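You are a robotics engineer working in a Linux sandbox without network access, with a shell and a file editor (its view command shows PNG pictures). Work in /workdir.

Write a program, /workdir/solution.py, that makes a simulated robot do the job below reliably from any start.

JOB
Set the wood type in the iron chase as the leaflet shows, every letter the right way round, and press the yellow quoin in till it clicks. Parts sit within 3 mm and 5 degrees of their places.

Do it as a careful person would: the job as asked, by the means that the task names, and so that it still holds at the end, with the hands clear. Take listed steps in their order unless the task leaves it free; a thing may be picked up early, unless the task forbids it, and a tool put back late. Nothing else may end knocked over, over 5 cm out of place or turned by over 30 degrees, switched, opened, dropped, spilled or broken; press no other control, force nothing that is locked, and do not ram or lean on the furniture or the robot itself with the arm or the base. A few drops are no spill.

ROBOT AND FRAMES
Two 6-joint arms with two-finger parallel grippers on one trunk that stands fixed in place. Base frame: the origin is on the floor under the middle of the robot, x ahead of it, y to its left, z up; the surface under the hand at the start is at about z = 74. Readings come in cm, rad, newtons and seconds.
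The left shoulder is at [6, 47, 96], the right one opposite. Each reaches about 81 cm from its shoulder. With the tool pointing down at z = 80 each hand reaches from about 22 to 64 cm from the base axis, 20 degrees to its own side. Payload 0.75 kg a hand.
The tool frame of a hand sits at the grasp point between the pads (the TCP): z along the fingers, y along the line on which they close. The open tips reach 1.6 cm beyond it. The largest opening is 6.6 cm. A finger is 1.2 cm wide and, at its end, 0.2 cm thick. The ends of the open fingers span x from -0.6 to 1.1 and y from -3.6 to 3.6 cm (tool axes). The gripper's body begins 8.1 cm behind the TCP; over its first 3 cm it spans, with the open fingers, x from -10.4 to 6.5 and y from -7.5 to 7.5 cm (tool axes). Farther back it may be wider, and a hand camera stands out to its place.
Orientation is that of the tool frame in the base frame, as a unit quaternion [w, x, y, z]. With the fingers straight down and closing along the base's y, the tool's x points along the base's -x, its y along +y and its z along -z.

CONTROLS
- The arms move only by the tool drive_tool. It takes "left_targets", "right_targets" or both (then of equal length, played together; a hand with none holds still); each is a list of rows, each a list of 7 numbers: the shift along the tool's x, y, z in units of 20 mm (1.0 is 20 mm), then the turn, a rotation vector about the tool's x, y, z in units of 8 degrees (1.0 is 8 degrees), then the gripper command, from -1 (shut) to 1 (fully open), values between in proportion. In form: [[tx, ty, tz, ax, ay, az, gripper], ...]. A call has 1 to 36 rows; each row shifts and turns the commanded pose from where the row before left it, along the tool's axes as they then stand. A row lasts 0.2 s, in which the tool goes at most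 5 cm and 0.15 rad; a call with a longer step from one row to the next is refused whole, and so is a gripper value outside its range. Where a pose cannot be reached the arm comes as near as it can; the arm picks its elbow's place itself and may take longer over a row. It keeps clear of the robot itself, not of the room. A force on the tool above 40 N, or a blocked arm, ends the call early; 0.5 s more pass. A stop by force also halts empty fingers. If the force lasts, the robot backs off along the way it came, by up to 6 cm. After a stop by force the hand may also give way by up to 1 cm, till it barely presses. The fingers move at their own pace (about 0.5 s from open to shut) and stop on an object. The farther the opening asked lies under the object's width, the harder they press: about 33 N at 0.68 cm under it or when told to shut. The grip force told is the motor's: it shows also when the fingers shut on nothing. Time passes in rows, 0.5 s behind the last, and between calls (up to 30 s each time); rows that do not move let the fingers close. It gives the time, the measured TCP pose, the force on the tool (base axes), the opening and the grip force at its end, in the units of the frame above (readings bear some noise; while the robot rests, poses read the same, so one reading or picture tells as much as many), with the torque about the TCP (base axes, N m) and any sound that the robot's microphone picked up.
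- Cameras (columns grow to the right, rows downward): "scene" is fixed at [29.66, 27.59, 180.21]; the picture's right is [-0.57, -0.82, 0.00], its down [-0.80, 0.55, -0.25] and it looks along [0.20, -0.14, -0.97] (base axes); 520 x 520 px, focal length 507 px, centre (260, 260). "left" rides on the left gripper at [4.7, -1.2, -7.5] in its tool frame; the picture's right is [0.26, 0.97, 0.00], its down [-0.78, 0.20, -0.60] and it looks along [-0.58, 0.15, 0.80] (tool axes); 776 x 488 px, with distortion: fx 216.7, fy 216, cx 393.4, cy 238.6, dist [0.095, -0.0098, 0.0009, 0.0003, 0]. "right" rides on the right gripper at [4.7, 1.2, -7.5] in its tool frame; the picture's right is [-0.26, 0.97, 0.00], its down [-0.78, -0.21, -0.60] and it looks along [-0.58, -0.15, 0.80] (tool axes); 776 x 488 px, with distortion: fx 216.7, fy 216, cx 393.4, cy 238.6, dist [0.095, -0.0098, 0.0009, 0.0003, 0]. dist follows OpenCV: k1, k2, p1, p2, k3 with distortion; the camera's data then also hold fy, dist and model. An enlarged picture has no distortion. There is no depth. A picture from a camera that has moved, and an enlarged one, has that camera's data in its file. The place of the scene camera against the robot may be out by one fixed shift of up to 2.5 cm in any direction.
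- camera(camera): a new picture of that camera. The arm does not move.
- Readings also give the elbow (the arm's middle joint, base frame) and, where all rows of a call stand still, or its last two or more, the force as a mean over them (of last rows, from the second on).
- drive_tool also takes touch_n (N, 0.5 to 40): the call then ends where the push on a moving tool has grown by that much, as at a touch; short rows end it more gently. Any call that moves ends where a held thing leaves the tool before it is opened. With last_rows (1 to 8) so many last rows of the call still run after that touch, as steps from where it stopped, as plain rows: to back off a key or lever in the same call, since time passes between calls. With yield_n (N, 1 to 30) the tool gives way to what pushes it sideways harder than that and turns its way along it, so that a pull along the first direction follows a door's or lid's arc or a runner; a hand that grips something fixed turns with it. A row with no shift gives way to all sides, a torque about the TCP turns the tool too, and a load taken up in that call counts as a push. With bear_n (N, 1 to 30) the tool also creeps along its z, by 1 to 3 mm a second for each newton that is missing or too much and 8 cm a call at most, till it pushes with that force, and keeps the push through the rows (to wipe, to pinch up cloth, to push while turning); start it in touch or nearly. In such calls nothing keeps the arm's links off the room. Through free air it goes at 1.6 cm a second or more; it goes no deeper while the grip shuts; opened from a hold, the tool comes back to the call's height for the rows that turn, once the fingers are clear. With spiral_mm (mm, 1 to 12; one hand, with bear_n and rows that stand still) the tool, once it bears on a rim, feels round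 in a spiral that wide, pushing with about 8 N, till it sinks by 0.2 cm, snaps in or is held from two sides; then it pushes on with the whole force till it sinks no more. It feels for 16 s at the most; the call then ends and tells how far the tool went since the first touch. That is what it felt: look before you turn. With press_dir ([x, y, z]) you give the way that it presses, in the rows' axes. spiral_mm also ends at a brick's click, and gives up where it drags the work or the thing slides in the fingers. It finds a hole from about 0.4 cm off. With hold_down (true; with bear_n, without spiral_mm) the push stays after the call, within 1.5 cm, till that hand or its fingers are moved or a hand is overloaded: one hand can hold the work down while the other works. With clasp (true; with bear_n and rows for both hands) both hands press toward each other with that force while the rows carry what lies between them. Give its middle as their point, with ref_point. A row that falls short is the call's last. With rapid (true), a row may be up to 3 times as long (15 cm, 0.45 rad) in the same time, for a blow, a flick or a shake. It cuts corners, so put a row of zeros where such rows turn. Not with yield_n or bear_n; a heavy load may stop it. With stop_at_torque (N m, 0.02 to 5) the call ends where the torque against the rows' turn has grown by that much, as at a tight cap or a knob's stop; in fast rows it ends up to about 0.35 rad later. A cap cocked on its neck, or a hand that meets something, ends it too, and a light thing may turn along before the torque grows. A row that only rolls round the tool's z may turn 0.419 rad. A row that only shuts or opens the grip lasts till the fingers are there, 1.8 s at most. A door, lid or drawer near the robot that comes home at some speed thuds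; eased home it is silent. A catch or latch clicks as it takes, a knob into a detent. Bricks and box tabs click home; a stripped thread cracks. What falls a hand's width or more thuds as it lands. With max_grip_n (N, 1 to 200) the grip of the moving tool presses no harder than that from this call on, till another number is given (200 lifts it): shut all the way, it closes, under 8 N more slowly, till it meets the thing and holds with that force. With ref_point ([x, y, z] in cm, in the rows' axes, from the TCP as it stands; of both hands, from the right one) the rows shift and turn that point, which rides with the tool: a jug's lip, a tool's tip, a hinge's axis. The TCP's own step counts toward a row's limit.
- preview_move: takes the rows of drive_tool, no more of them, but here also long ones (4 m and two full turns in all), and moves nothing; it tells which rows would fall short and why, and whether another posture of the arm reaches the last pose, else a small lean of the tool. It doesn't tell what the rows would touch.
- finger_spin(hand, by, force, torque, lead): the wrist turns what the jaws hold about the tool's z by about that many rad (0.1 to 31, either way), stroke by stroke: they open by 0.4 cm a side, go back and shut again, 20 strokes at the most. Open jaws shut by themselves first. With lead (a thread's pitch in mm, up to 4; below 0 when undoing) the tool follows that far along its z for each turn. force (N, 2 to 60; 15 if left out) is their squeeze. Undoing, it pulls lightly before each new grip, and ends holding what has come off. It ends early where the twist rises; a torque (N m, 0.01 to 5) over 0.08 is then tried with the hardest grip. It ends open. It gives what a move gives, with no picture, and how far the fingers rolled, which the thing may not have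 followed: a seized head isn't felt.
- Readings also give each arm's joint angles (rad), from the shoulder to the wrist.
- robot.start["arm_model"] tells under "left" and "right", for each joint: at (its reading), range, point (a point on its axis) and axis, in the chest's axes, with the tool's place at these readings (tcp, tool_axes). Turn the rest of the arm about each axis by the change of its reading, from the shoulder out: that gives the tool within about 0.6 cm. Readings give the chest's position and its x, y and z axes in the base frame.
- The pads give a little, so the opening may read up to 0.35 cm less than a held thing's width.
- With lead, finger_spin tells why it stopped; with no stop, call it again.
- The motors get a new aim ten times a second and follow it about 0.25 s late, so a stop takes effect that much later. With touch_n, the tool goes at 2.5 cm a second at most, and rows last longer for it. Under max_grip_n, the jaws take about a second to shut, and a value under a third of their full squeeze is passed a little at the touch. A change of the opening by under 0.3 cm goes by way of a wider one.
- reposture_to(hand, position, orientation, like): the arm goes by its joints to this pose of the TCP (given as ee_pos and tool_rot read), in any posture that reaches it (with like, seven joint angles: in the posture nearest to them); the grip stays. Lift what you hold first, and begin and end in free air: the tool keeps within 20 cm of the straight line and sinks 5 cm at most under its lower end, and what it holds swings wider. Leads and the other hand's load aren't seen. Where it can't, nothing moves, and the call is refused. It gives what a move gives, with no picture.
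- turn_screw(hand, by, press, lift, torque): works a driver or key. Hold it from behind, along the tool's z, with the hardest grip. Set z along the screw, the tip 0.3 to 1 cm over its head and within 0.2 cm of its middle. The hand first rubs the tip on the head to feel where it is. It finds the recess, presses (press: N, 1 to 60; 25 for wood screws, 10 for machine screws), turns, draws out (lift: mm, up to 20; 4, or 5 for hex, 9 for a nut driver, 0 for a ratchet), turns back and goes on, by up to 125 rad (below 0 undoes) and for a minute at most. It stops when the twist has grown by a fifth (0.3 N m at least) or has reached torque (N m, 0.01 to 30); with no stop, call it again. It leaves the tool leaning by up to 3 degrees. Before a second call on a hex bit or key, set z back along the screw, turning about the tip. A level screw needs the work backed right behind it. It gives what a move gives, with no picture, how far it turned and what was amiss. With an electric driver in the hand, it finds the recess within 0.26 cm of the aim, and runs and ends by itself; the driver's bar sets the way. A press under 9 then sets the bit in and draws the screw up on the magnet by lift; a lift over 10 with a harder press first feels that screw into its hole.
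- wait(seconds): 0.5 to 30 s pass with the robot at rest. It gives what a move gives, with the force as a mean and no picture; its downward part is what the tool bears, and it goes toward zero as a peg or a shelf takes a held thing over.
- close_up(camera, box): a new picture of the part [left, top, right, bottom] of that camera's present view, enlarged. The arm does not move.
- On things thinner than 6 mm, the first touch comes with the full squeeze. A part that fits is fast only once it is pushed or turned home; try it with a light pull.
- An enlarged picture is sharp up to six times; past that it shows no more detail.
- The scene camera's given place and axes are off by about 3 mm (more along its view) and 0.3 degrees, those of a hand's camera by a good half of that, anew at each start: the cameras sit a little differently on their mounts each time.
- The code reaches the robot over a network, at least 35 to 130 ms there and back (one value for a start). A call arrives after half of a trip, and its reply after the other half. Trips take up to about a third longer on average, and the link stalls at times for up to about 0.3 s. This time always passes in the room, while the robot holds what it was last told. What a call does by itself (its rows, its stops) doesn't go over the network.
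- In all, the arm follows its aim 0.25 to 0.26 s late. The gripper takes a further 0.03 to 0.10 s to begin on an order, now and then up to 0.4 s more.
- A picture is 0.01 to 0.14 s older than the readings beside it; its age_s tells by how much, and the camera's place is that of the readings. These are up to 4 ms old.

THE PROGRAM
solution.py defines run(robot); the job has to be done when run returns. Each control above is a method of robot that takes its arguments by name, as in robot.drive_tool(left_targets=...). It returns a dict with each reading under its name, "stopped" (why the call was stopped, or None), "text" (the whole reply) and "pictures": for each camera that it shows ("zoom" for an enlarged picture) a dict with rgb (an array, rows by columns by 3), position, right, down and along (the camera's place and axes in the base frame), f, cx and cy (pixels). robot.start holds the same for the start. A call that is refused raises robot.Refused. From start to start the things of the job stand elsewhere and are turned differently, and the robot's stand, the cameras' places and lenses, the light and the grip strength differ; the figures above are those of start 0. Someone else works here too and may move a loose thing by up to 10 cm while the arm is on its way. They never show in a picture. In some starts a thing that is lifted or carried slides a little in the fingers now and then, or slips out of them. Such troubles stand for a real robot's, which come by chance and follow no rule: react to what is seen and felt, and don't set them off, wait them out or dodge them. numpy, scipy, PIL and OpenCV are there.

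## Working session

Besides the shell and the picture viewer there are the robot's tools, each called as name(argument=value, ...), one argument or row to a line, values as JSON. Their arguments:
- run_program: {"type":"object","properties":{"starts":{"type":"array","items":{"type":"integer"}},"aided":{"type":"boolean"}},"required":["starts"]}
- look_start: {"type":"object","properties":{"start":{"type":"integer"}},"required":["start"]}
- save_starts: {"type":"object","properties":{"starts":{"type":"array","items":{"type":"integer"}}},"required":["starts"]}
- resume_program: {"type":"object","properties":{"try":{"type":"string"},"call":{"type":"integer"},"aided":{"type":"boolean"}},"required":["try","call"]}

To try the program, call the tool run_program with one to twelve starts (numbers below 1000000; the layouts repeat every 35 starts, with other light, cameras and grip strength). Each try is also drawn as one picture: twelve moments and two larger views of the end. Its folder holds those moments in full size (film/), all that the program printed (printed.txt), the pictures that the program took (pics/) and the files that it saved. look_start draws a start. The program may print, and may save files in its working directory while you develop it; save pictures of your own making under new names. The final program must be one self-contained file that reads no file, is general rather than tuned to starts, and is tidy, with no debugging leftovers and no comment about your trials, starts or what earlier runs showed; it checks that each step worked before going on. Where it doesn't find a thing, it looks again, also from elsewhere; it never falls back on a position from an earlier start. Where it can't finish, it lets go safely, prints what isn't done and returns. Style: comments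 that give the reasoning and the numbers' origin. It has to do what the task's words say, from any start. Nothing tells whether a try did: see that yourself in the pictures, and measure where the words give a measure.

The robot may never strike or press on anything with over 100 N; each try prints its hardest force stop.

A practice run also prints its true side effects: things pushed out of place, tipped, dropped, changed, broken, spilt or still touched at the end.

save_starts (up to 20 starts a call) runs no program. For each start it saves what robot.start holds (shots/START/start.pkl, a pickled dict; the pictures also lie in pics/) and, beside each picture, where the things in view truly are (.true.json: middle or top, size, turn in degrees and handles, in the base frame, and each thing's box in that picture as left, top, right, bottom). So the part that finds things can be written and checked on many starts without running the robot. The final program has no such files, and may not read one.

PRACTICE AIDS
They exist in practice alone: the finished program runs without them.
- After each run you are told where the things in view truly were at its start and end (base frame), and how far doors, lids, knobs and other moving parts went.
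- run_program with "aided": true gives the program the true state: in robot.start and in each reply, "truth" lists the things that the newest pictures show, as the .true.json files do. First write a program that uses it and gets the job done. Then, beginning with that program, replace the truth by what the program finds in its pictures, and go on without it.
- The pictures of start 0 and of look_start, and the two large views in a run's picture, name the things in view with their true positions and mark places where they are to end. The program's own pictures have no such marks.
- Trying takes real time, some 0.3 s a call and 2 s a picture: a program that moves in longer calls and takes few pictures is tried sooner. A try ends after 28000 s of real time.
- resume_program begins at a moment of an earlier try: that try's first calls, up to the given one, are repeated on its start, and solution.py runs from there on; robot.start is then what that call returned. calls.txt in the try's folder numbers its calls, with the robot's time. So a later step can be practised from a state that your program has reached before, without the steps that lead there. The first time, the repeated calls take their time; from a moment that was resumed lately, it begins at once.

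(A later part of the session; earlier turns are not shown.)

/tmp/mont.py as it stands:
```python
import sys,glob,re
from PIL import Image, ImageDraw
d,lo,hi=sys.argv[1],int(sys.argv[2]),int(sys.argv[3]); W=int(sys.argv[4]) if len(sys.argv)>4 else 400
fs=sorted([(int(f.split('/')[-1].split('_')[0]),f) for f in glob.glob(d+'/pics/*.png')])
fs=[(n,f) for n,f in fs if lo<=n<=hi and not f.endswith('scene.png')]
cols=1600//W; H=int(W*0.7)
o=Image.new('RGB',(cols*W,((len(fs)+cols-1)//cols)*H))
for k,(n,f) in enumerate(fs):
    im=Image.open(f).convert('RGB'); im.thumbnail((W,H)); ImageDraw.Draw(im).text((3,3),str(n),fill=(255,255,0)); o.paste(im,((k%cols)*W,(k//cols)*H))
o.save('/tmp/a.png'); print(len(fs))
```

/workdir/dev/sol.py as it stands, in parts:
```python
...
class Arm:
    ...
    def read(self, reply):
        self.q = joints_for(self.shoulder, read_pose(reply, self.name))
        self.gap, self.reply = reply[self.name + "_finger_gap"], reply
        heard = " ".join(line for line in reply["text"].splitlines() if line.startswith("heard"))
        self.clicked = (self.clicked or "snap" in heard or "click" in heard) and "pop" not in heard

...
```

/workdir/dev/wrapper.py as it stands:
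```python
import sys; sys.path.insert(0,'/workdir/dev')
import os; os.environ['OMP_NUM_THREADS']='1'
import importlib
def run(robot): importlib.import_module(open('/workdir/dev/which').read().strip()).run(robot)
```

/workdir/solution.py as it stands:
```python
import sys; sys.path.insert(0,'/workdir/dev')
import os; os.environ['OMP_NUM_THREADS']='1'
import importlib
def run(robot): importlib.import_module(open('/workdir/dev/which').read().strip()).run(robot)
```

```bash
cd /workdir; echo x6 > dev/which; cp dev/wrapper.py solution.py
```

```text
(no output)
```

run_program(
  starts=[238,240],
)

```text
start 238: the program ran to its end; ended at 1106 s after 602 calls; force stops 1, the hardest at 41 N; side effects: none; picture: runs/042_start238/film.png
truly, at the start (base frame, cm): letter m block middle [61.5, 10.7, 75.6], turned 70.0 degrees; letter e block middle [63.1, 23.9, 75.2], turned -23.0 degrees; letter r block middle [30.6, 52.7, 75.2], turned -158.0 degrees; letter r block middle [51.9, 1.9, 76.1], turned 156.0 degrees; letter y block middle [56.1, 30.7, 76.1], turned -14.0 degrees; spacing strip middle [31.5, 37.0, 75.5], turned -90.0 degrees; star ornament middle [44.7, -13.0, 76.1], turned 119.0 degrees; letter a block middle [51.0, -11.6, 76.1], turned 76.0 degrees; letter n block middle [62.7, -8.0, 75.2], turned 171.0 degrees; letter d block middle [55.5, 42.7, 76.1], turned -1.0 degrees; star ornament middle [62.4, 36.9, 75.2], turned 94.0 degrees; spacing strip middle [32.6, -17.6, 75.4], turned 103.0 degrees; letter b block middle [62.2, 17.7, 75.2], turned 101.0 degrees; letter r block middle [30.9, 2.1, 76.1], turned 10.0 degrees; letter i block middle [55.2, 50.2, 75.2], turned 141.0 degrees; letter g block middle [29.0, 10.4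, 76.1], turned -179.0 degrees
truly, at the end (base frame, cm): letter m block middle [54.2, 9.3, 76.4], turned -90.0 degrees; letter e block middle [54.2, 12.8, 76.4], turned -90.0 degrees; letter r block middle [44.0, 11.5, 76.4], turned -90.0 degrees; letter r block middle [54.2, 15.7, 76.4], turned -90.0 degrees; letter y block middle [54.2, 21.8, 76.4], turned -90.0 degrees; spacing strip middle [51.6, 15.3, 75.8], turned 90.0 degrees; star ornament middle [49.1, 21.9, 76.4], turned -90.0 degrees; letter a block middle [49.1, 12.3, 76.4], turned -90.0 degrees; letter n block middle [49.1, 15.7, 76.4], turned -90.0 degrees; letter d block middle [49.1, 18.7, 76.4], turned -90.0 degrees; star ornament middle [49.1, 8.8, 76.4], turned -90.0 degrees; spacing strip middle [46.5, 15.3, 75.8], turned 90.0 degrees; letter b block middle [44.0, 8.5, 76.4], turned -90.0 degrees; letter r block middle [54.2, 18.7, 76.4], turned -90.0 degrees; letter i block middle [44.0, 13.8, 76.4], turned -90.0 degrees; letter g block middle [44.0, 16.1, 76.4], turned -90.0 degrees
Setback: the fingers didn't get down beside R
Setback: the quoin isn't where it was
Setback: stopped in row 4 (left hand): the force on the tool passed its limit at 41 N (the readings are from after the stop); the commanded pose is now the measured one
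calls 602 rounds 34 cpu 76 chase [ 0.21 -0.2  -0.  ] ['heard: snap']
Done: the type is set and the quoin has clicked.

start 240: the program ran to its end; ended at 1469 s after 703 calls; force stops 0; side effects: none; picture: runs/042_start240/film.png
truly, at the start (base frame, cm): letter m block middle [46.5, -12.4, 76.1], turned 157.0 degrees; letter e block middle [35.9, 11.3, 76.1], turned 90.0 degrees; letter r block middle [58.5, 36.1, 76.1], turned -76.0 degrees; letter r block middle [53.5, -8.2, 76.1], turned -87.0 degrees; letter y block middle [35.4, -0.1, 76.1], turned 177.0 degrees; spacing strip middle [31.0, 34.2, 75.5], turned 94.0 degrees; star ornament middle [60.3, -13.0, 75.8], turned -154.0 degrees; letter a block middle [38.9, -24.1, 76.1], turned -93.0 degrees; letter n block middle [44.8, -34.4, 75.2], turned -78.0 degrees; letter d block middle [62.8, 27.6, 75.2], turned -94.0 degrees; star ornament middle [51.2, 47.1, 75.2], turned -56.0 degrees; spacing strip middle [31.0, -21.0, 75.5], turned -93.0 degrees; letter b block middle [48.5, 29.4, 76.1], turned 85.0 degrees; letter r block middle [53.5, -28.0, 75.6], turned 92.0 degrees; letter i block middle [61.3, 6.7, 74.8], turned 179.0 degrees; letter g block middle [43.2, 29.7, 76.1], turned -28.0 degrees
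truly, at the end (base frame, cm): letter m block middle [54.3, -0.7, 76.4], turned -90.0 degrees; letter e block middle [54.3, 2.8, 76.4], turned -90.0 degrees; letter r block middle [54.3, 8.7, 76.4], turned -90.0 degrees; letter r block middle [54.3, 5.7, 76.4], turned -90.0 degrees; letter y block middle [54.4, 11.9, 76.4], turned -90.0 degrees; spacing strip middle [46.7, 5.3, 75.8], turned -90.0 degrees; star ornament middle [49.2, -1.2, 76.4], turned -90.0 degrees; letter a block middle [49.2, 2.3, 76.4], turned -90.0 degrees; letter n block middle [49.2, 5.7, 76.4], turned 90.0 degrees; letter d block middle [49.2, 8.7, 76.4], turned -90.0 degrees; star ornament middle [49.3, 11.8, 76.4], turned -90.0 degrees; spacing strip middle [51.8, 5.3, 75.8], turned -90.0 degrees; letter b block middle [44.1, -1.4, 76.4], turned -90.0 degrees; letter r block middle [44.1, 1.5, 76.4], turned -90.0 degrees; letter i block middle [44.1, 3.8, 76.4], turned 90.0 degrees; letter g block middle [44.1, 6.2, 76.4], turned -90.0 degrees
calls 703 rounds 32 cpu 177 chase [ 0.31 -0.1  -0.39] ['heard: snap']
Done: the type is set and the quoin has clicked.
```

```bash
cd /workdir; cp dev/final_041.py solution.py; n=$(grep -n "fetch ('quoin'" runs/042_start238/log.txt | head -1 | cut -d: -f1); sed -n "$n,\$p" runs/042_start238/log.txt | grep -v poses | cut -c1-190
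```

```text
 712 > fetch ('quoin', True) #518
 712   grasp cost 0.9 l w 3.2 tip [0.   0.   1.03] lean 20
 712 > take qu(-12.05 0.87 0.55 y171.0 t0.1) #518
 712   grasp cost 0.9 l w 3.2 tip [0.   0.   1.03] lean 20
 716 look 106 l ok 0.94/209 0.88/224 ch [ 0.11 -0.15  0.02] corr 0.00 0.00 qu(-12.11 0.86 0.55 y171.1 t0.0) 0.89
 716   grasp cost 0.1 l w 3.2 tip [0.   0.   1.03] lean 20
 717   lower l lean 20 elbow 1.49 [ 0.07 -0.02 -0.11]
 718   grip 0.00 gap 3.11
 720   seat [ 0.03 -0.4   0.08] [-2.65  1.4  -0.72] y -0.40
 720 look 107 l ok 0.85/213 0.92/201 ch [ 0.1  -0.14 -0.06] corr 0.00 0.00 qu(-12.19 0.99 4.31 y173.0 t2.5~) 0.84
 720 > put quoin #525
 720   way True 5 [-7.36  0.27  2.38] [-6.61 -0.23  1.23]
 727   seat [ 0.01 -0.03 -0.  ] [-0.27  0.57 -0.1 ] y -0.43
 727 look 108 l ok 0.88/146 0.88/372 ch [ 0.12 -0.13 -0.02] corr 0.00 0.00 qu(-7.27 0.38 4.76 y0.4 t0.2~) 0.80
 727   way True 5 [-7.34  0.27  2.38] [-6.59 -0.23  1.23]
 729   lower l lean 22 elbow 1.90 [ 0.08  0.09 -0.03]
 730   slide [ 1.5 -0.   0. ] [-6.64  0.1   2.35] miss [-0.05 -0.17 -0.03] [-0.07  0.1   0.4 ]
 733   slide [ 1. -0.  0.] [-6.55  0.13  2.12] miss [ 0.04 -0.14 -0.01] [-0.3   0.15  0.67]
 735   slide [ 1. -1.  0.] [-6.6  -0.57  2.21] miss [-0.02 -0.34  0.08] [-0.67  0.06  0.13]
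 738   slide [ 0.6 -0.6  0. ] [-6.58 -0.92  1.59] miss [ 0.   -0.69  0.36] [-1.14 -0.2   0.43]
 740   slide [ 0.6 -0.6 -1. ] [-6.57 -0.86  1.5 ] miss [ 0.01 -0.63  0.27] [-1.15 -0.34  0.43]
 742   grip 4.26 gap 4.31
 744 look 109 l ok 0.85/100 0.97/322 ch [ 0.15 -0.12 -0.02] corr 0.00 0.00 qu(-6.49 -0.48 1.26 y0.0 t3.7~) 0.81
 744 > lock  #538
 747 look 110 l ok 0.96/204 1.00/119 ch [ 0.12 -0.11  0.08] corr 0.00 0.00 qu(-6.76 -0.41 1.30 y-1.0 t6.6~) 0.73
 748 !! Setback the quoin isn't where it was #540
 748 > recover  #540
 755 survey 19 missing [] st:100/76 st:100/73 M:92/91 Y:83/79 A:86/88 N:94/92 B:81/75 R:93/89 T:93/97 D:92/84 *:100/90 H:89/94 E:92/85 *:94/89 I:83/96 R:83/81 R:91/86 G:90/79 qu:72/81
 755 > inspect [] #547
 755 > inspect ['quoin'] #547
 761 look 111 l ok 0.99/486 0.99/134 ch [ 0.14 -0.16 -0.09] corr 0.00 0.00 qu(-6.86 -0.33 0.85 y-1.9 t0.0) 0.98
 761 > lock  #550
 763 look 112 l ok 0.99/242 0.75/113 ch [ 0.15 -0.14  0.03] corr 0.00 0.00 qu(-6.88 -0.45 0.85 y-2.0 t0.0) 0.92
 764   grip 0.00 gap 0.02
 768   lower l lean 8 elbow 1.59 [ 0.13 -0.09  0.54]
 773 !! Setback stopped in row 4 (left hand): the force on the tool passed its limit at 41 N (the readings are from after the stop); the commanded pose is now the measured one #559
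 773 > recover  #559
 782 survey 19 missing [] st:100/75 st:100/67 M:92/93 Y:83/75 A:86/87 N:94/92 B:81/74 R:93/84 T:93/97 D:92/84 *:100/88 H:89/95 E:92/86 *:94/88 I:83/90 R:83/81 R:91/83 G:90/83 qu:91/67
 782 > inspect [] #566
 782 > lock  #566
 782 > fetch ('quoin', True) #566
 782   grasp cost 2.6 l w 3.2 tip [-0.2   0.    1.03] lean 20
 782 > take qu(-6.83 -0.49 0.86 y-2.0 t0.1) #566
 782   grasp cost 2.6 l w 3.2 tip [-0.2   0.    1.03] lean 20
 786 look 113 l ok 0.93/98 0.90/318 ch [ 0.15 -0.19 -0.06] corr 0.00 0.00 qu(-6.14 -0.67 0.85 y3.1 t0.0) 0.50
 786   grasp cost 5.1 l w 3.2 tip [-0.2   0.    1.16] lean 37
 788 look 114 l ok 0.81/161 0.89/314 ch [ 0.13 -0.19 -0.03] corr 0.00 0.01 qu(-6.68 -0.71 1.44 y-0.0 t6.6~) 0.95
 788   grasp cost 1.2 l w 3.2 tip [0.   0.   1.11] lean 25
 791   lower l lean 25 elbow 1.87 [ 0.05 -0.    0.17]
 792   grip 0.00 gap 3.10
 794   seat [-0.08 -0.12  0.06] [0.29 1.53 0.39] y -0.12
 794 look 115 l ok 0.81/192 0.94/357 ch [ 0.13 -0.16 -0.02] corr 0.00 0.00 qu(-6.63 -0.81 4.99 y-0.3 t7.9~) 0.93
 794 > put quoin #578
 794   way True 5 [-7.32  0.24  2.39] [-6.57 -0.26  1.24]
 797   seat [ 0.   -0.01  0.  ] [-0.1  -0.24 -0.09] y -0.13
 797 look 116 l ok 0.84/209 0.98/373 ch [ 0.13 -0.15 -0.  ] corr 0.00 0.00 qu(-7.44 0.07 4.67 y-0.3 t0.1~) 0.94
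 797   way True 5 [-7.33  0.25  2.4 ] [-6.57 -0.25  1.25]
 798   lower l lean 31 elbow 1.95 [-0.    0.17  0.08]
 800   slide [ 1.5 -0.   0. ] [-6.45  0.17  2.41] miss [ 0.13 -0.08  0.01] [-0.25 -0.02  0.09]
 805   slide [ 1. -0.  0.] [-6.46  0.1   2.11] miss [ 0.11 -0.15 -0.04] [-0.35 -0.07  0.07]
 808   slide [ 1. -1. -0.] [-6.41 -0.23  2.14] miss [ 0.16  0.02 -0.01] [0.07 0.13 0.32]
 814   slide [ 0.6 -0.6 -0. ] [-6.42 -0.21  1.25] miss [0.16 0.04 0.01] [ 0.16 -0.05  0.32]
 818   grip 4.25 gap 4.30
 820 look 117 l ok 0.91/119 1.00/322 ch [ 0.17 -0.15  0.01] corr 0.00 0.01 qu(-6.57 -0.12 0.85 y-0.0 t0.0) 0.96
 820 > lock  #589
 823 look 118 l ok 0.97/189 0.94/155 ch [ 0.21 -0.13  0.08] corr 0.00 0.00 qu(-6.69 -0.06 0.85 y0.1 t0.0) 0.80
 824   grip 0.00 gap 0.00
 825   lower l lean 8 elbow 1.67 [ 0.07 -0.1   0.1 ]
 826 SOUND heard: snap
 836 survey 19 missing [] st:100/76 st:100/68 M:92/92 Y:83/78 A:86/86 N:94/96 B:81/87 R:93/80 T:93/99 D:92/89 *:100/89 H:89/99 E:92/84 *:94/89 I:83/98 R:83/93 R:91/86 G:90/85 qu:79/74
 836 > inspect [] #602
 836 > inspect [] #602
 836 > search  #602
 836 > inspect [] #602
 836 FINAL M(0.06 -0.07 -0.2) E(0.01 -0.05 -0.3) R(0.01 -0.05 -0.2) R(0.01 -0.04 -0.7) Y(0.02 -0.05 -0.0) st(0.02 -0.22 0.1) *(-0.02 -0.08 -0.6) A(-0.00 -0.06 -0.0) N(-0.02 -0.04 -0.1) D(-0.
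```

```bash
cd /workdir; cat src/h_planner.py
```

```text
# ======================================================================================
# Choosing grasps. The far corners of the table and of the chase are reached only with the
# hand leaning toward its shoulder, and a hand can lean only about the line on which it
# closes. Where no one grasp serves both ends, the part is put down in between.
# Costs are in rough units of risk; what can't be done costs infinitely much.
# ======================================================================================

REGRASP = 3.0
SPARE = 0.5         # between a part and each open finger
PAD_GIVE = 0.15     # a held part is about this much wider than the gap reads
NUDGE = 1.0         # N with which a part is laid against another; the chase slides from about 3 N on
LET_GO = 0.12       # a part is released this far above the ground, the scatter of the arm's height


class Relief:
    """The height of everything on the table. The hand comes and goes vertically, so it is clear
    all the way if it is above this at its lowest."""
    CELL, CORNER = 0.1, np.array([-45.0, -80.0])
    MARGINS = ((1, 0.0), (4, 0.08), (7, 0.2))       # cells sideways and cm upward
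    COSTS = np.array([np.inf, 3.0, 0.8, 0.0])       # by the number of margins kept

    def __init__(self, parts, leaflet):
        heights = np.full((900, 1600), TABLE_Z, np.float32)
        pieces = [(rect(*BOARD), 0)] + [(outline @ CHASE.T[:2, :2].T + CHASE.T[:2, 3], top)
                                        for outline, top in ((CHASE_OUTLINE, WALL_Z), (OPENING, BED_Z))]
        boxes = [apply(part.T, middle + SIGNS * half) for part in parts for middle, half in part.kind.boxes]
        pieces += sorted(((box[:, :2], box[:, 2].max()) for box in boxes), key=lambda piece: piece[1])
        for outline, top in pieces:
            fill(heights, [cv2.convexHull(np.float32((outline - self.CORNER) / self.CELL)[:, ::-1].copy())], float(top))
        self.maps = [cv2.dilate(heights, cv2.getStructuringElement(cv2.MORPH_ELLIPSE, (2 * n + 1,) * 2)) + up
                     for n, up in self.MARGINS]
        self.leaflet = leaflet

    def cells(self, points):
        rows, columns = (((points[..., k] - self.CORNER[k]) / self.CELL + 0.5).astype(np.int32) for k in (0, 1))
        return np.clip(rows, 0, 899) * 1600 + np.clip(columns, 0, 1599)

    def heights(self, points, margin):
        return self.maps[margin].take(self.cells(points))

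    def cost(self, points):
        """For each of a stack of outlines."""
        depth = np.full(len(points), -np.inf)
        near = self.leaflet.depth(points[:, 0]) > -20
        depth[near] = self.leaflet.depth(points[near]).max(-1)
        cells = self.cells(points)
        return self.COSTS[sum((points[..., 2] > heights.take(cells)).all(-1) & (depth < -0.3 - 0.5 * k)
                              for k, heights in enumerate(self.maps))]


class Holds:
    """Ways to hold a part: the tool's poses in its frame, the widths held, and their costs."""

    def __init__(self, T, widths, costs):
        self.T, self.widths, self.costs = np.array(T), np.array(widths), np.array(costs)


def hold_at(closing, lean, point, straight=-EZ):
    """The tool's pose with the fingertips about a point, leaning by so many degrees from straight."""
    angle = np.asarray(lean)[..., None] * DEG
    straight = unit(straight - closing * (closing @ straight)[..., None])
    z = straight * np.cos(angle) + np.cross(closing, straight) * np.sin(angle)
    return pose(point, np.stack([np.cross(closing, z), closing, z], -1)) @ pose(-TIP)


def list_holds(kind):
    """The holds that are square to a part: those in its middle, and those followed by the others."""
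    central, aside = [], []
    middle, half = kind.boxes[-1 if kind.name == "quoin" else 0]
    # The lowest that a fingertip may come, above the part's bottom. On a block it has to pass over the
    # chase's wall or a strip. The quoin fills its gap, so it can only be held by the knob.
    lowest = {"strip": 0.35, "quoin": QUOIN[2] + 0.3}.get(kind.name, WALL_Z - BED_Z) - kind.half[2]
    for axis, sign in itertools.product(np.nonzero(half < 2.5)[0], (1, -1)):
        closing, across, width = sign * np.eye(3)[axis], np.eye(3)[1 - axis % 2], 2 * half[axis]
        room = half @ across - 0.75
        for lean in (-50, -44, -37, -30, -20, -10, 0, 10, 20, 30, 37, 44, 50) if axis < 2 else ():
            point = (lowest + TIP_HALF * abs(np.sin(lean * DEG))) * EZ
            central.append((hold_at(closing, lean, point), width, 0))
            shifts = (-room, room) if room < 5 else (-5, -2.5, 2.5, 5) if abs(lean) < 40 else ()
            aside += [(hold_at(closing, lean, point + shift * across), width, 0.9 * abs(shift) / max(room, 0.5))
                      for shift in shifts]
        if not kind.long:
            # Held at half its height, a block can be turned over from one face to the next.
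            central += [(hold_at(closing, lean, middle, EX if axis == 2 else -EZ), width, 1 + 2 * (axis == 2))
                        for lean in range(-180, 180, 15)]
    return Holds(*zip(*central)), Holds(*zip(*central, *aside))


HOLDS = {kind: list_holds(kind) for kind in KINDS.values()}


def awkward_holds(part):
    """The last resort, for a part that lies far out, aslant or hemmed in: the fingers close askew or
    tipped, with one of them nearly touching, or less deep. They either square the part up or pinch its edges."""
    R, half = part.T[:3, :3], part.kind.half
    normals = [sign * R[:, axis] for axis in range(3) for sign in (1, -1)
               if half[axis] < 2.5 and abs(R[2, axis]) < 0.75]
    askews, shifts = ((0, 8), (0, 3, 5.5)) if part.kind.long else ((0, 12, 24, 36), (0, 0.5 * half[:2].min()))
    options = (np.union1d(values, np.negative(values))
               for values in (askews, (0, 9), range(0, 56, 5), shifts, (0, 0.25)))
    which, askew, tipped, lean, shift, side, up = (
        grid.ravel() for grid in np.meshgrid(range(len(normals)), *options, (0, 0.45)))
    x, y, z = np.array(normals)[which].T
    heading, slope = np.arctan2(y, x) + askew * DEG, np.arcsin(z) + tipped * DEG
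    closing = np.c_[np.cos(heading) * np.cos(slope), np.sin(heading) * np.cos(slope), np.sin(slope)]
    along = unit(np.cross(EZ, closing))
    if part.kind.long:
        along = R[:, 1] * np.sign(along @ R[:, 1])[:, None]
    widths = 2 * np.abs(closing @ R) @ np.where(half < 2.5, half, TIP_HALF) - 0.8 * np.abs(side)
    height = up - 0.15 + TIP_HALF * np.abs(np.sin(lean * DEG)) + (widths / 2 + SPARE) * np.abs(np.sin(tipped * DEG)) / 2
    points = part.middle + shift[:, None] * along + side[:, None] * closing + height[:, None] * EZ
    costs = np.abs(askew) / 10 + np.abs(tipped) / 9 + np.abs(shift) / max(shifts) + 3 * np.abs(side) + 3 * up
    # The tips have to stay under the top edge, and away from the knob of a quoin that isn't upright.
    usable = (height < half[2] - 0.15) & ((shift != 0) | (part.kind.name != "quoin") | part.upright)
    return Holds(inv(part.T) @ hold_at(closing, lean, points)[usable], widths[usable], costs[usable])


def posture(arm, tools):
    """The cost of reaching each of a stack of tool poses, and of rising from it."""
    costs, use = np.full(tools.shape[:-2], np.inf), tools[..., 2, 2] < -0.55
    tools = tools[use]
    # Staying where it is counts in a pose's favour, so that a closer look doesn't overturn a plan for nothing.
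    costs[use] = (arm.strain(tools) + arm.strain(shifted(tools, 3.5 * EZ)) + 3.0 * (1 + tools[:, 2, 2])
                  - 0.8 * arm.is_over(tools))
    return costs


def crowding(tools, gaps, relief, costs):
    """Adds to costs that of the hand's nearness to things, with the fingers that far apart."""
    costs, gaps, usable = costs.copy(), np.broadcast_to(gaps, costs.shape), np.argwhere(np.isfinite(costs))
    for first in range(0, len(usable), 2000):
        use = tuple(usable[first:first + 2000].T)
        costs[use] += relief.cost(apply(np.float32(tools[use]), np.float32(hand_points(gaps[use]))))
    return costs


def handling(arm, tools, widths, relief, costs=0):
    """Adds to costs that of closing on, or letting go of, a part at these tool poses."""
    costs = crowding(tools, widths + 2 * SPARE, relief, costs + posture(arm, tools))
    return np.where(np.isfinite(crowding(tools, widths + 0.3, relief, costs)), costs, np.inf)


def resting_places(kind, relief, faces, in_chase):
    """Poses in which a part could be put down in the open, with any of these faces up."""
    spots = [(x, y, ground(x, y)) for x in np.arange(-17.5, 9, 1.5) for y in np.arange(-28.5, 29, 1.5)]
    spots = np.array([spot for spot in spots if spot[2] == 0 or in_chase and spot[2] == BED_Z])
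    spots = spots[np.argsort(length(spots - (-12, 0, 0)), kind="stable")]
    outline = np.array([(x, y, 0) for x in (-1, 0, 1) for y in np.linspace(-1, 1, 15 if kind.long else 3)])
    outline = outline * (kind.half + 0.3 if kind.long else max(kind.half))
    poses = []
    for spin in rot(np.outer(np.arange(0, 360 / (2 if kind.name == "strip" else 1), 30) * DEG, EZ)):
        heights = relief.heights(spots[:, None] + outline @ spin.T, 2)
        free = spots[np.abs(heights - spots[:, 2:] - Relief.MARGINS[2][1]).max(1) < 0.05]
        for _ in range(24 if len(faces) == 1 else 10):
            if len(free):
                for R in spin @ faces:
                    poses.append(pose(free[0] + EZ * (LET_GO - (kind.corners @ R.T)[:, 2].min()), R))
                free = free[length(free - free[0]) > (5 if len(faces) == 1 else 9)]
    return np.array(poses).reshape(-1, 4, 4)


class Berth:
    """The ways to bring a part to its place. side (1 or -1) is the way along y that its row is packed.
    A way lists the part's poses with the force on the way to each; the fingers open at the last."""

    def __init__(self, place, side, relief):
        self.place, self.side, self.relief = place, side, relief
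        kind, self.ways, costs = place.kind, [], []
        home = shifted(place.in_chase, (0, 0.1 * side, 0))
        if kind.name == "quoin":
            options = [(0, 0, 0, 0)]
        elif kind.long:
            # A finger has to fit between the strip and the row before it; the strip is pushed home after.
            options = [(back, tilt, LET_GO, 1.5 * (back - 1.5) + tilt / 5)
                       for back in (1.5, 2.0, 2.5) for tilt in (0, 10)]
        else:
            # Out of reach otherwise, a block is tipped back a little, or left short and pushed home.
            options = [(back, tilt, lift, (2.5 + back) * (back > 0) + tilt / 4 + 6 * (lift - LET_GO))
                       for back in (0, 1.0, 1.7, 2.4) for tilt in (0, 8, 15) for lift in (LET_GO, 0.35, 0.6)]
        for back, tilt, lift, cost in options:
            T = shifted(home, (-back, 0, lift))
            way = self.way_in(turned(T, -tilt * DEG * EY, apply(T, kind.half * (-1, 0, -1))), back == 0)
            for like in kind.likes if way else ():
                self.ways.append([(CHASE.T @ T @ pose(R=like), CHASE.T[:3, :3] @ force) for T, force in way])
                costs.append(cost)
        self.costs = np.array(costs)

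    def is_free(self, T):
        half = self.place.kind.half
        bottom = [(x, y, -1) for x in np.linspace(-1, 1, 5) for y in np.linspace(-1, 1, 25 if half[1] > 5 else 7)]
        points = apply(CHASE.T @ T, bottom * half)
        return (points[:, 2] > self.relief.heights(points, 1)).all()

    def way_in(self, T, snug):
        """There are only 2 mm to spare in the chase, less than the arm's scatter, so a part comes down
        well clear and is then pressed against what it is to lie beside."""
        kind, along = self.place.kind, self.side * EY
        ahead, aside = NUDGE * EX * snug, NUDGE * along
        if kind.name == "quoin":
            # Its low end dips in first. Row 3 stands above the wall, so the quoin can be laid against that.
            tipped = shifted(turned(T, -self.side * 5 * DEG * EX, T[:3, 3]), 0.15 * EX + 1.3 * EZ)
            above = shifted(T, (WALL_Z - BED_Z + 0.35) * EZ - 0.5 * along)
            return [(shifted(above, -0.6 * EX), NO_FORCE), (shifted(above, 0.15 * EX), 1.5 * ahead),
                    (shifted(tipped, -0.5 * along), ahead), (tipped, ahead + aside),
                    (shifted(T, 0.15 * EX + 0.4 * EZ), 0.6 * (ahead + aside))]
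        if kind.long:
            tipped = shifted(turned(T, -self.side * 6 * DEG * EX, T[:3, 3]), 1.05 * EZ)
            return [(shifted(tipped, -0.6 * along), NO_FORCE), (tipped, aside), (T, 0.7 * aside)]
        shifts = sorted(itertools.product((0.5, 0.75, 1.0), (0.5, 0.75, 1.0, 1.3)), key=sum)
        for dx, dy in shifts:
            entry = shifted(T, -dx * EX * snug - dy * along + 0.1 * EZ)
            if self.is_free(entry):
                return [(entry, NO_FORCE), (T, ahead + aside)]
        # The last block of a row starts above the wall and slides down along its neighbour.
        rise = WALL_Z + 0.4 - kind.bottom(T)
        for dy in (0.5, 0.75, 1.0, 1.3, 1.7):
            short = shifted(T, -0.45 * EX * snug)
            entry = shifted(short, rise * EZ - dy * along)
            if self.is_free(entry):
                return [(entry, NO_FORCE), (shifted(short, rise * EZ), 1.3 * aside),
                        (short, aside), (T, ahead + 0.5 * aside)]
        return None

    def best_ways(self, arm, holds, widths):
        """For each hold, the cost and the number of its best way."""
        best, which = np.full(len(holds), np.inf), np.zeros(len(holds), int)
        for k in np.argsort(self.costs):
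            # Among many holds, those that are good enough or hopeless aren't tried further.
            use = np.nonzero((best > self.costs[k] + 1) | (len(holds) == 1))[0]
            if not len(use) or best.min() <= self.costs[k] - REGRASP:
                break
            first, last = (self.ways[k][n][0] @ holds[use] for n in (0, -1))
            costs = handling(arm, last, widths[use], self.relief, self.costs[k])
            costs = (2 * costs + crowding(first, widths[use], self.relief, posture(arm, first) + self.costs[k])) / 3
            which[use[costs < best[use]]] = k
            best[use] = np.minimum(best[use], costs)
        return best, which


class Route:
    """The cheapest chain of grasps that takes a part to a place or, with none, just out of the way."""

    def __init__(self, arms, part, relief, berth=None):
        self.arms, self.part, self.relief, self.berth = arms, part, relief, berth
        self.central, self.holds = HOLDS[part.kind]
        self.rests = self.to_come = None
        self.onward = np.full((len(arms), len(self.holds.T)), np.inf)      # what is left to pay with each hold
        if berth:
            self.onward = np.array([berth.best_ways(arm, self.holds.T, self.holds.widths)[0] for arm in arms])
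        if not berth or self.cheapest(self.holds, self.onward)[0] > self.onward.min() + REGRASP + 0.5:
            self.add_rests()

    def add_rests(self):
        faces = rot(UPRIGHT + (ON_SIDE[:4] if not (self.part.upright or self.part.kind.long) else []))
        self.rests = resting_places(self.part.kind, self.relief, faces, self.berth is not None)
        self.to_come = np.zeros(0)
        if not len(self.rests):
            return
        tools, onward = self.rests[:, None] @ self.central.T, self.onward[:, :len(self.central.T)]
        costs = np.array([handling(arm, tools, self.central.widths, self.relief) for arm in self.arms])
        detour = 0.03 * (length(self.rests[:, :3, 3] - self.part.middle) + length(self.rests[:, :3, 3]))
        for _ in range(3):
            if self.berth:
                self.to_come = detour + REGRASP + (costs + onward[:, None] + self.central.costs).min((0, 2))
            else:
                by_chase = beyond_opening(self.rests[:, :3, 3]) < 8
                self.to_come = detour + 4 * (1 - self.rests[:, 2, 2]) + 4 * by_chase
            np.minimum(onward, (costs + self.to_come[:, None]).min(1), out=onward)

    def avoid(self, spots):
        """Gives up the resting places near spots where something unknown lies, which may be a block's edge."""
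        for spot in spots if self.rests is not None and len(self.rests) else ():
            self.to_come[box_distance(apply(inv(self.rests), [spot])[:, 0], self.part.kind.half) < 4] = np.inf

    def cheapest(self, holds, onward):
        costs = np.array([handling(arm, self.part.T @ holds.T, holds.widths, self.relief) + 0.5 * arm.parked
                          for arm in self.arms]) + holds.costs + onward
        for T in self.part.failed:
            costs += REGRASP * ((holds.T[:, :3, :3] * T[:3, :3]).sum((1, 2)) > 1 + 2 * np.cos(16 * DEG))
        which, k = np.unravel_index(costs.argmin(), costs.shape)
        return costs.min(), self.arms[which], holds.T[k], holds.widths[k]

    def grasp(self):
        """The cost, arm, hold and width of the best grasp on the part as it lies now."""
        best = self.cheapest(self.holds, self.onward)
        if best[0] > 4 * REGRASP:
            awkward = self.cheapest(awkward_holds(self.part), self.onward.min() + 3 * REGRASP)
            best = min(best, awkward, key=lambda grasp: grasp[0])
        return best

    def way_down(self, arm, firm):
        """The best way to put down what an arm holds, as it is seen to hold it, or None.
        Only a firm hold will do for the berth."""
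        tool, width, best = inv(arm.seat)[None], np.array([arm.gap + PAD_GIVE]), (np.inf, None)
        if self.berth and firm:
            cost, which = self.berth.best_ways(arm, tool, width)
            best = (cost[0], self.berth.ways[which[0]]) if np.isfinite(cost[0]) else best
        if self.rests is None and best[0] > 2 * REGRASP:
            self.add_rests()
        # A part that hangs badly in the fingers is let go aslant, and falls flat from there.
        for tilts in (UPRIGHT, LEANS, 2 * np.array(LEANS)) if self.rests is not None and len(self.rests) else ():
            for tilt in tilts if tilts is UPRIGHT or best[1] is None else ():
                rests = pose(self.rests[:, :3, 3], rot(tilt) @ self.rests[:, :3, :3])
                rise = self.part.kind.bottom(self.rests) - self.part.kind.bottom(rests)
                rests = shifted(rests, np.outer(rise, EZ))
                costs = handling(arm, rests @ tool, width, self.relief) + self.to_come + rise
                if costs.min() < best[0]:
                    best = (costs.min(), [(rests[costs.argmin()], NO_FORCE)])
        return best[1]
```

```bash
cd /workdir; grep -nE " I\(|'I'" runs/042_start240/log.txt | grep -v poses | cut -c1-170 | head -30; grep -n reposture runs/041_start240/calls.txt | head -8 | tr '\n' ' '; echo; python3 - <<'E'
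import glob,re
import numpy as np
for f in sorted(glob.glob('/workdir/runs/0[34]*/log.txt')):
    L=open(f).read().split('\n'); out=[]
    for i,l in enumerate(L):
        if '> lock' in l:
            seg=[]
            for m in L[i+1:i+16]:
                if ' > ' in m: break
                seg.append(m)
            lo=[m for m in seg if 'lower' in m]
            if lo: out.append('%s%s/%d'%(lo[0].split()[-1].strip(']') or lo[0].split()[-2],'' if any('snap' in m for m in seg) else '!NO',sum('press' in m for m in seg)))
    if out: print(*[o for o in out],end='; ')
E
```

```text
33: 118 > inspect ['I'] #50
34: 125 REREAD I(-0.91 23.59 1.33 y74.5 t12.0~) 0.21359223300970873 -> B(0.54 23.99 1.04 y175.3 t1.1~) 0.9090909090909091
35: 125 FORGET I(0.54 23.99 1.04 y175.3 t1.1~) 0.9090909090909091
36: 125 look 13 l ok 0.84/404 0.86/845 ch [0.   0.01 0.06] corr 0.22 0.21 I(0.54 23.99 1.04 y175.3 t1.1~) 0.91 LOST
38: 133   detect missing ['D', 'E', 'H', 'I', 'R', 'Y', '*', 'quoin'] doubt [] leads 8
41: 143   detect missing ['D', 'E', 'H', 'I', 'R', 'Y', '*', 'quoin'] doubt [] leads 11
45: 157 > inspect ['R', 'Y', 'H', 'I'] #59
49: 173 REREAD I(-16.98 -0.92 1.99 y-92.4 t167.6~) 0.0 -> I(-16.81 -2.46 1.48 y89.7 t168.8~) 0.7678571428571429
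50: 173 look 20 l ok 0.87/480 0.83/642 ch [0.   0.02 0.05] corr 0.02 0.01 I(-16.91 -2.53 1.30 y89.8 t180.0) 0.77
71: 231 > inspect ['I'] #83
72: 236 look 29 l ok 0.98/157 1.00/226 ch [-0.01  0.02  0.02] corr 0.01 0.01 I(13.15 1.20 -0.10 y88.5 t90.0) 1.00
136: 334 > inspect ['B', 'R', 'H', 'quoin', 'I', 'E', 'Y', 'D', '*'] #150
142: 352 look 56 l ok 0.82/188 0.98/571 ch [-0.01  0.    0.04] corr 0.00 0.01 I(13.18 1.26 -0.10 y88.5 t90.0) 0.89
149: 383 > inspect ['R', 'H', 'quoin', 'I', 'E', 'Y', 'D', '*'] #185
153: 397 look 64 r ok 0.98/129 0.93/237 ch [ 0.01  0.02 -0.  ] corr 0.01 0.02 I(13.10 1.19 -0.10 y88.2 t90.0) 1.00
498: 827 > fetch ('I', True) #531
500: 828 > take I(13.16 1.27 -0.10 y88.6 t90.0) #531
502: 837 look 136 l ok 0.95/103 1.00/63 ch [ 0.05 -0.07 -0.04] corr 0.00 0.00 I(13.10 1.24 -0.10 y88.8 t90.0) 0.98
508: 844 look 137 l ok 1.00/83 1.00/50 ch [ 0.04 -0.07 -0.03] corr 0.01 0.02 I(13.01 1.50 4.85 y88.9 t90.6~) 0.93
512: 848 look 138 l ok 0.93/163 0.00/0 ch [ 0.04 -0.07 -0.03] corr 0.01 0.02 I(6.60 14.92 4.65 y150.0 t91.2~) 1.00
516: 855 look 139 l ok 0.96/234 1.00/5 ch [-0.   -0.11 -0.05] corr 0.01 0.01 I(6.59 15.04 0.80 y150.6 t90.0) 1.00
517: 855 > fetch ('I', True) #551
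519: 855 > take I(6.59 15.04 0.80 y150.6 t90.0) #551
521: 860 look 140 l ok 1.00/253 0.77/279 ch [ 0.04 -0.07 -0.04] corr 0.00 0.01 I(6.59 15.03 0.80 y150.2 t90.0) 0.99
526: 865 look 141 l ok 0.99/245 0.77/303 ch [ 0.06 -0.07 -0.03] corr 0.00 0.01 I(6.66 14.92 4.83 y151.4 t90.7~) 0.98
530: 872 look 142 l ok 0.80/192 0.91/433 ch [ 0.06 -0.05 -0.02] corr 0.00 0.01 I(5.49 15.14 5.26 y-1.9 t1.9~) 0.93
534: 880 look 143 l ok 0.86/192 0.92/404 ch [ 0.12 -0.01  0.21] corr 0.01 0.01 I(5.05 14.91 1.00 y2.2 t0.0) 1.00
535: 880 > fetch ('I', True) #567
537: 881 > take I(5.05 14.91 1.00 y2.2 t0.0) #567
539: 886 look 144 l ok 0.99/216 0.94/184 ch [ 0.11 -0.06  0.12] corr 0.00 0.00 I(5.08 14.86 1.00 y2.6 t0.0) 0.97
1:1 0.9 s reposture_to 3:3 5.3 s reposture_to 508:508 1112.0 s reposture_to 650:650 1415.4 s reposture_to 697:697 1523.5 s reposture_to 744:744 1637.7 s reposture_to 788:788 1743.5 s reposture_to 873:873 1930.5 s reposture_to 
0.09/0; 0.13/0; 0.08/0; -0.02/0; 0.11/0; 0.12/0; 0.12/0; -0.04/0; 0.02/0; 0.11/0; 0.16/0; 0.16/0; 0.02/0; 0.1/0; 0.09/0; 0.05/0; 0.08/0; 0.15/0; 0.04/0; 0.09/0; 0.09/0; 0.08/0; 0.06/0; 0.09/0; 0.04/0; 0.08/0; 0.09/0; 0.09/0; -0.06/0; 0.09/0; 0.08/0; 0.54!NO/0 0.1/0; 0.32/0; 
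```

```bash
cd /workdir; python3 - <<'E'
import glob
print([f.split('/')[-1][:-4] for f in sorted(glob.glob('/workdir/runs/041_start240/pics/*.png'),key=lambda f:int(f.split('/')[-1].split('_')[0])) if 640<int(f.split('/')[-1].split('_')[0])<790])
E
python3 /tmp/mont.py runs/041_start240 660 732 320
```

```text
['641_zoom', '643_zoom', '645_zoom', '647_zoom', '649_zoom', '651_zoom', '653_zoom', '655_zoom', '657_zoom', '659_zoom', '664_zoom', '666_zoom', '671_zoom', '674_zoom', '678_zoom', '680_zoom', '684_zoom', '686_zoom', '691_zoom', '693_zoom', '698_zoom', '701_zoom', '706_scene', '707_zoom', '708_zoom', '709_zoom', '710_zoom', '711_zoom', '712_zoom', '715_zoom', '717_zoom', '719_zoom', '721_zoom', '723_zoom', '725_zoom', '727_zoom', '729_zoom', '731_zoom', '733_zoom', '735_zoom', '737_zoom', '739_zoom', '741_zoom', '744_zoom', '746_zoom', '749_zoom', '754_scene', '755_zoom', '756_zoom', '757_zoom', '758_zoom', '759_zoom', '760_zoom', '763_zoom', '765_zoom', '767_zoom', '769_zoom', '771_zoom', '773_zoom', '775_zoom', '777_zoom', '779_zoom', '781_zoom', '783_zoom', '785_zoom', '787_zoom', '789_zoom']
27
```

View /tmp/a.png

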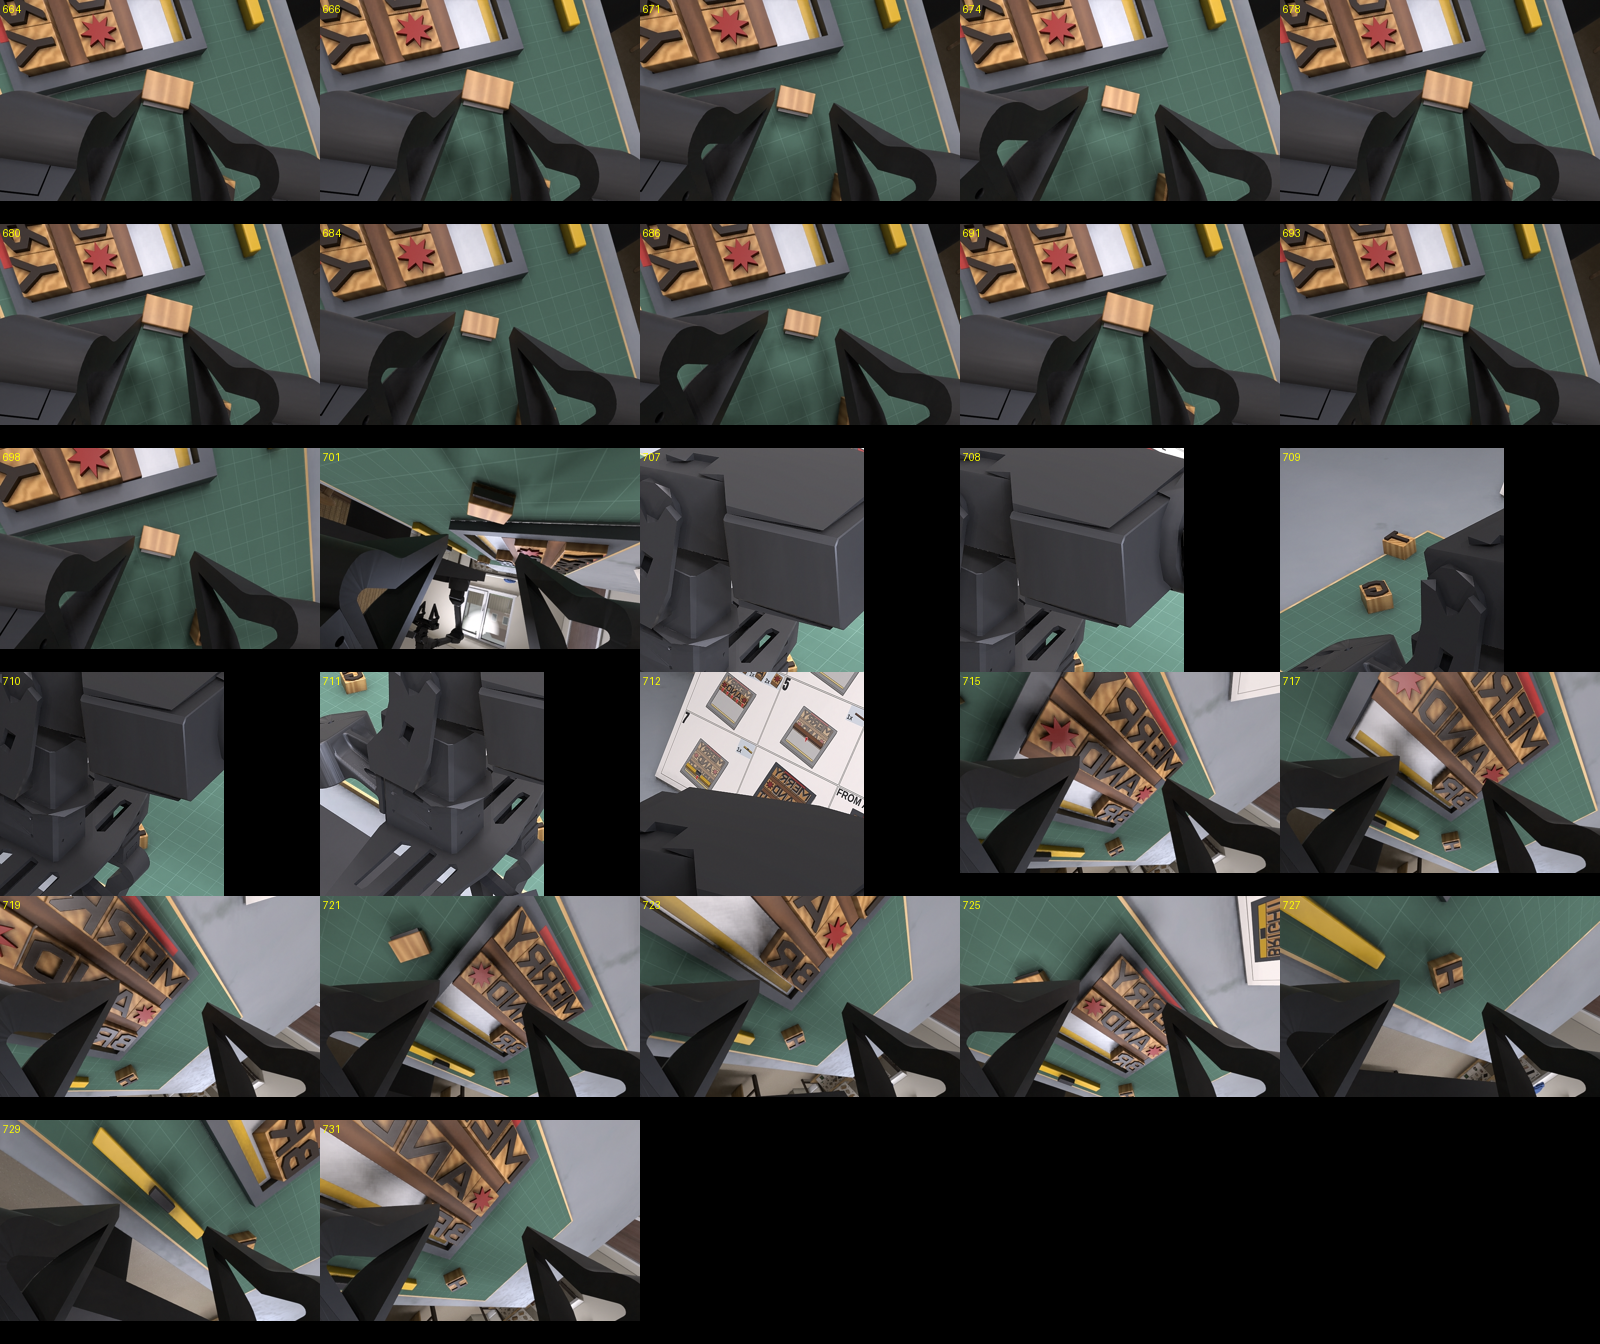

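```bash
cd /workdir; python3 - <<'E'
import glob,re
for f in sorted(glob.glob('/workdir/runs/0[234]*/log.txt'))[-62:]:
    L=open(f).read().split('\n')
    for i,l in enumerate(L):
        if '> take qu' in l:
            seg=[]
            for m in L[i+1:i+45]:
                if '> lock' in m or '> take' in m or '!!' in m: break
                seg.append(m)
            seats=[re.sub(r'\s+',' ',m.split('seat')[1]) for m in seg if ' seat ' in m]
            sl=[m for m in seg if 'slide' in m]; g=[m.split()[-1] for m in seg if 'grip 0.00' in m]
            if seats and len(sl)>3 and (abs(float(seats[0].split()[-1]))>0.12 or '042' in f):
                last=[m for m in seg if 'look' in m][-1]
                print(f.split('/')[-2][:12],g[0],seats[0],'|',re.sub(r'\s+',' ',sl[-1].split(']',1)[1].split('miss')[0]),last[last.find('qu('):])
E
```

```text
025_start45 3.05  [-0.01 -0.13 -0.04] [-0.5 -2.17 0.05] y -0.13 |  [-6.46 0.16 1.09]  qu(-6.75 -0.02 0.85 y-180.0 t0.0) 0.94
026_start36 3.09  [0.1 0.13 0.01] [0.5 1.94 0.17] y 0.13 |  [-6.54 -0.36 1.47]  qu(-6.79 -0.05 0.85 y-179.9 t0.0) 0.83
026_start43 3.08  [-0.09 -0.17 0.03] [-0.42 5.07 -0.37] y -0.17 |  [-6.51 -0.23 1.16]  qu(-6.58 -0.11 0.85 y0.2 t0.0) 0.91
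026_start52 3.11  [ 0.08 -0.14 -0.02] [-0.13 -2.02 0.22] y -0.14 |  [-6.53 0.05 1.41]  qu(-6.62 -0.17 0.85 y179.7 t0.0) 0.94
032_start161 3.09  [ 0.1 0.13 -0.05] [0.96 1.15 0.48] y 0.13 |  [-6.62 -0.07 1.02]  qu(-6.67 -0.12 0.85 y0.1 t0.0) 0.85
032_start162 3.07  [ 0.12 -0.16 0.04] [-2.22 2.07 -0.94] y -0.16 |  [-6.46 -0.23 1.47]  qu(-6.67 -0.10 0.85 y0.0 t0.0) 0.96
032_start163 3.08  [-0.18 -0.15 -0.07] [0.34 4.16 0.11] y -0.14 |  [-6.19 0.21 1.35]  qu(-6.19 0.16 0.85 y-0.2 t0.0) 0.84
034_start212 3.09  [ 0.03 0.16 -0.01] [0.15 1.48 0.25] y 0.16 |  [-6.53 -0.41 1.37]  qu(-6.81 -0.04 0.85 y-179.5 t0.0) 0.76
034_start220 3.08  [ 0.12 0.13 -0.08] [0.36 1.26 0.03] y 0.13 |  [-6.63 -0.31 0.98]  qu(-6.79 -0.05 0.85 y179.8 t0.0) 0.84
034_start221 3.08  [-0.01 -0.18 0.08] [-2.58 2.66 -0.27] y -0.18 |  [-6.54 -0.06 1.27]  qu(-6.65 0.09 0.85 y-0.2 t0.0) 0.96
039_start103 3.08  [-0.05 0.13 0.02] [-0.71 -1.22 0.17] y 0.13 |  [-6.83 -0.37 1.37]  qu(-6.85 -0.03 0.85 y179.8 t0.0) 0.97
039_start104 3.10  [ 0.12 -0.36 0.03] [-2.72 -0. -0.67] y -0.36 |  [-6.43 -0.47 1.47]  qu(-6.68 -0.13 0.85 y0.2 t0.0) 0.97
039_start151 3.12  [ 0. -0.15 0.05] [-2.21 3.18 -0.64] y -0.15 |  [-6.64 -0.25 1.65]  qu(-6.71 0.13 0.85 y-0.2 t0.0) 0.90
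039_start222 3.08  [-0.28 -0.24 0.12] [-1.68 1.57 -0.97] y -0.25 |  [-6.5 -0.25 1.38]  qu(-6.59 -0.08 0.85 y0.8 t0.0) 0.97
039_start232 3.08  [-0.24 -0.27 0.09] [-1.64 1.48 -0.54] y -0.27 |  [-6.53 -0.31 1.38]  qu(-6.61 -0.09 0.85 y-1.0 t0.0) 0.96
042_start238 3.11  [ 0.03 -0.4 0.08] [-2.65 1.4 -0.72] y -0.40 |  [-6.57 -0.86 1.5 ]  qu(-6.49 -0.48 1.26 y0.0 t3.7~) 0.81
042_start238 3.10  [-0.08 -0.12 0.06] [0.29 1.53 0.39] y -0.12 |  [-6.42 -0.21 1.25]  qu(-6.57 -0.12 0.85 y-0.0 t0.0) 0.96
042_start240 3.08  [-0. -0.02 0.06] [-0.58 -1.91 0.02] y -0.02 |  [-6.59 -0.12 1.06]  qu(-6.53 -0.05 0.85 y179.5 t0.0) 0.99
```

View /workdir/runs/042_start238/ov/107.jpg

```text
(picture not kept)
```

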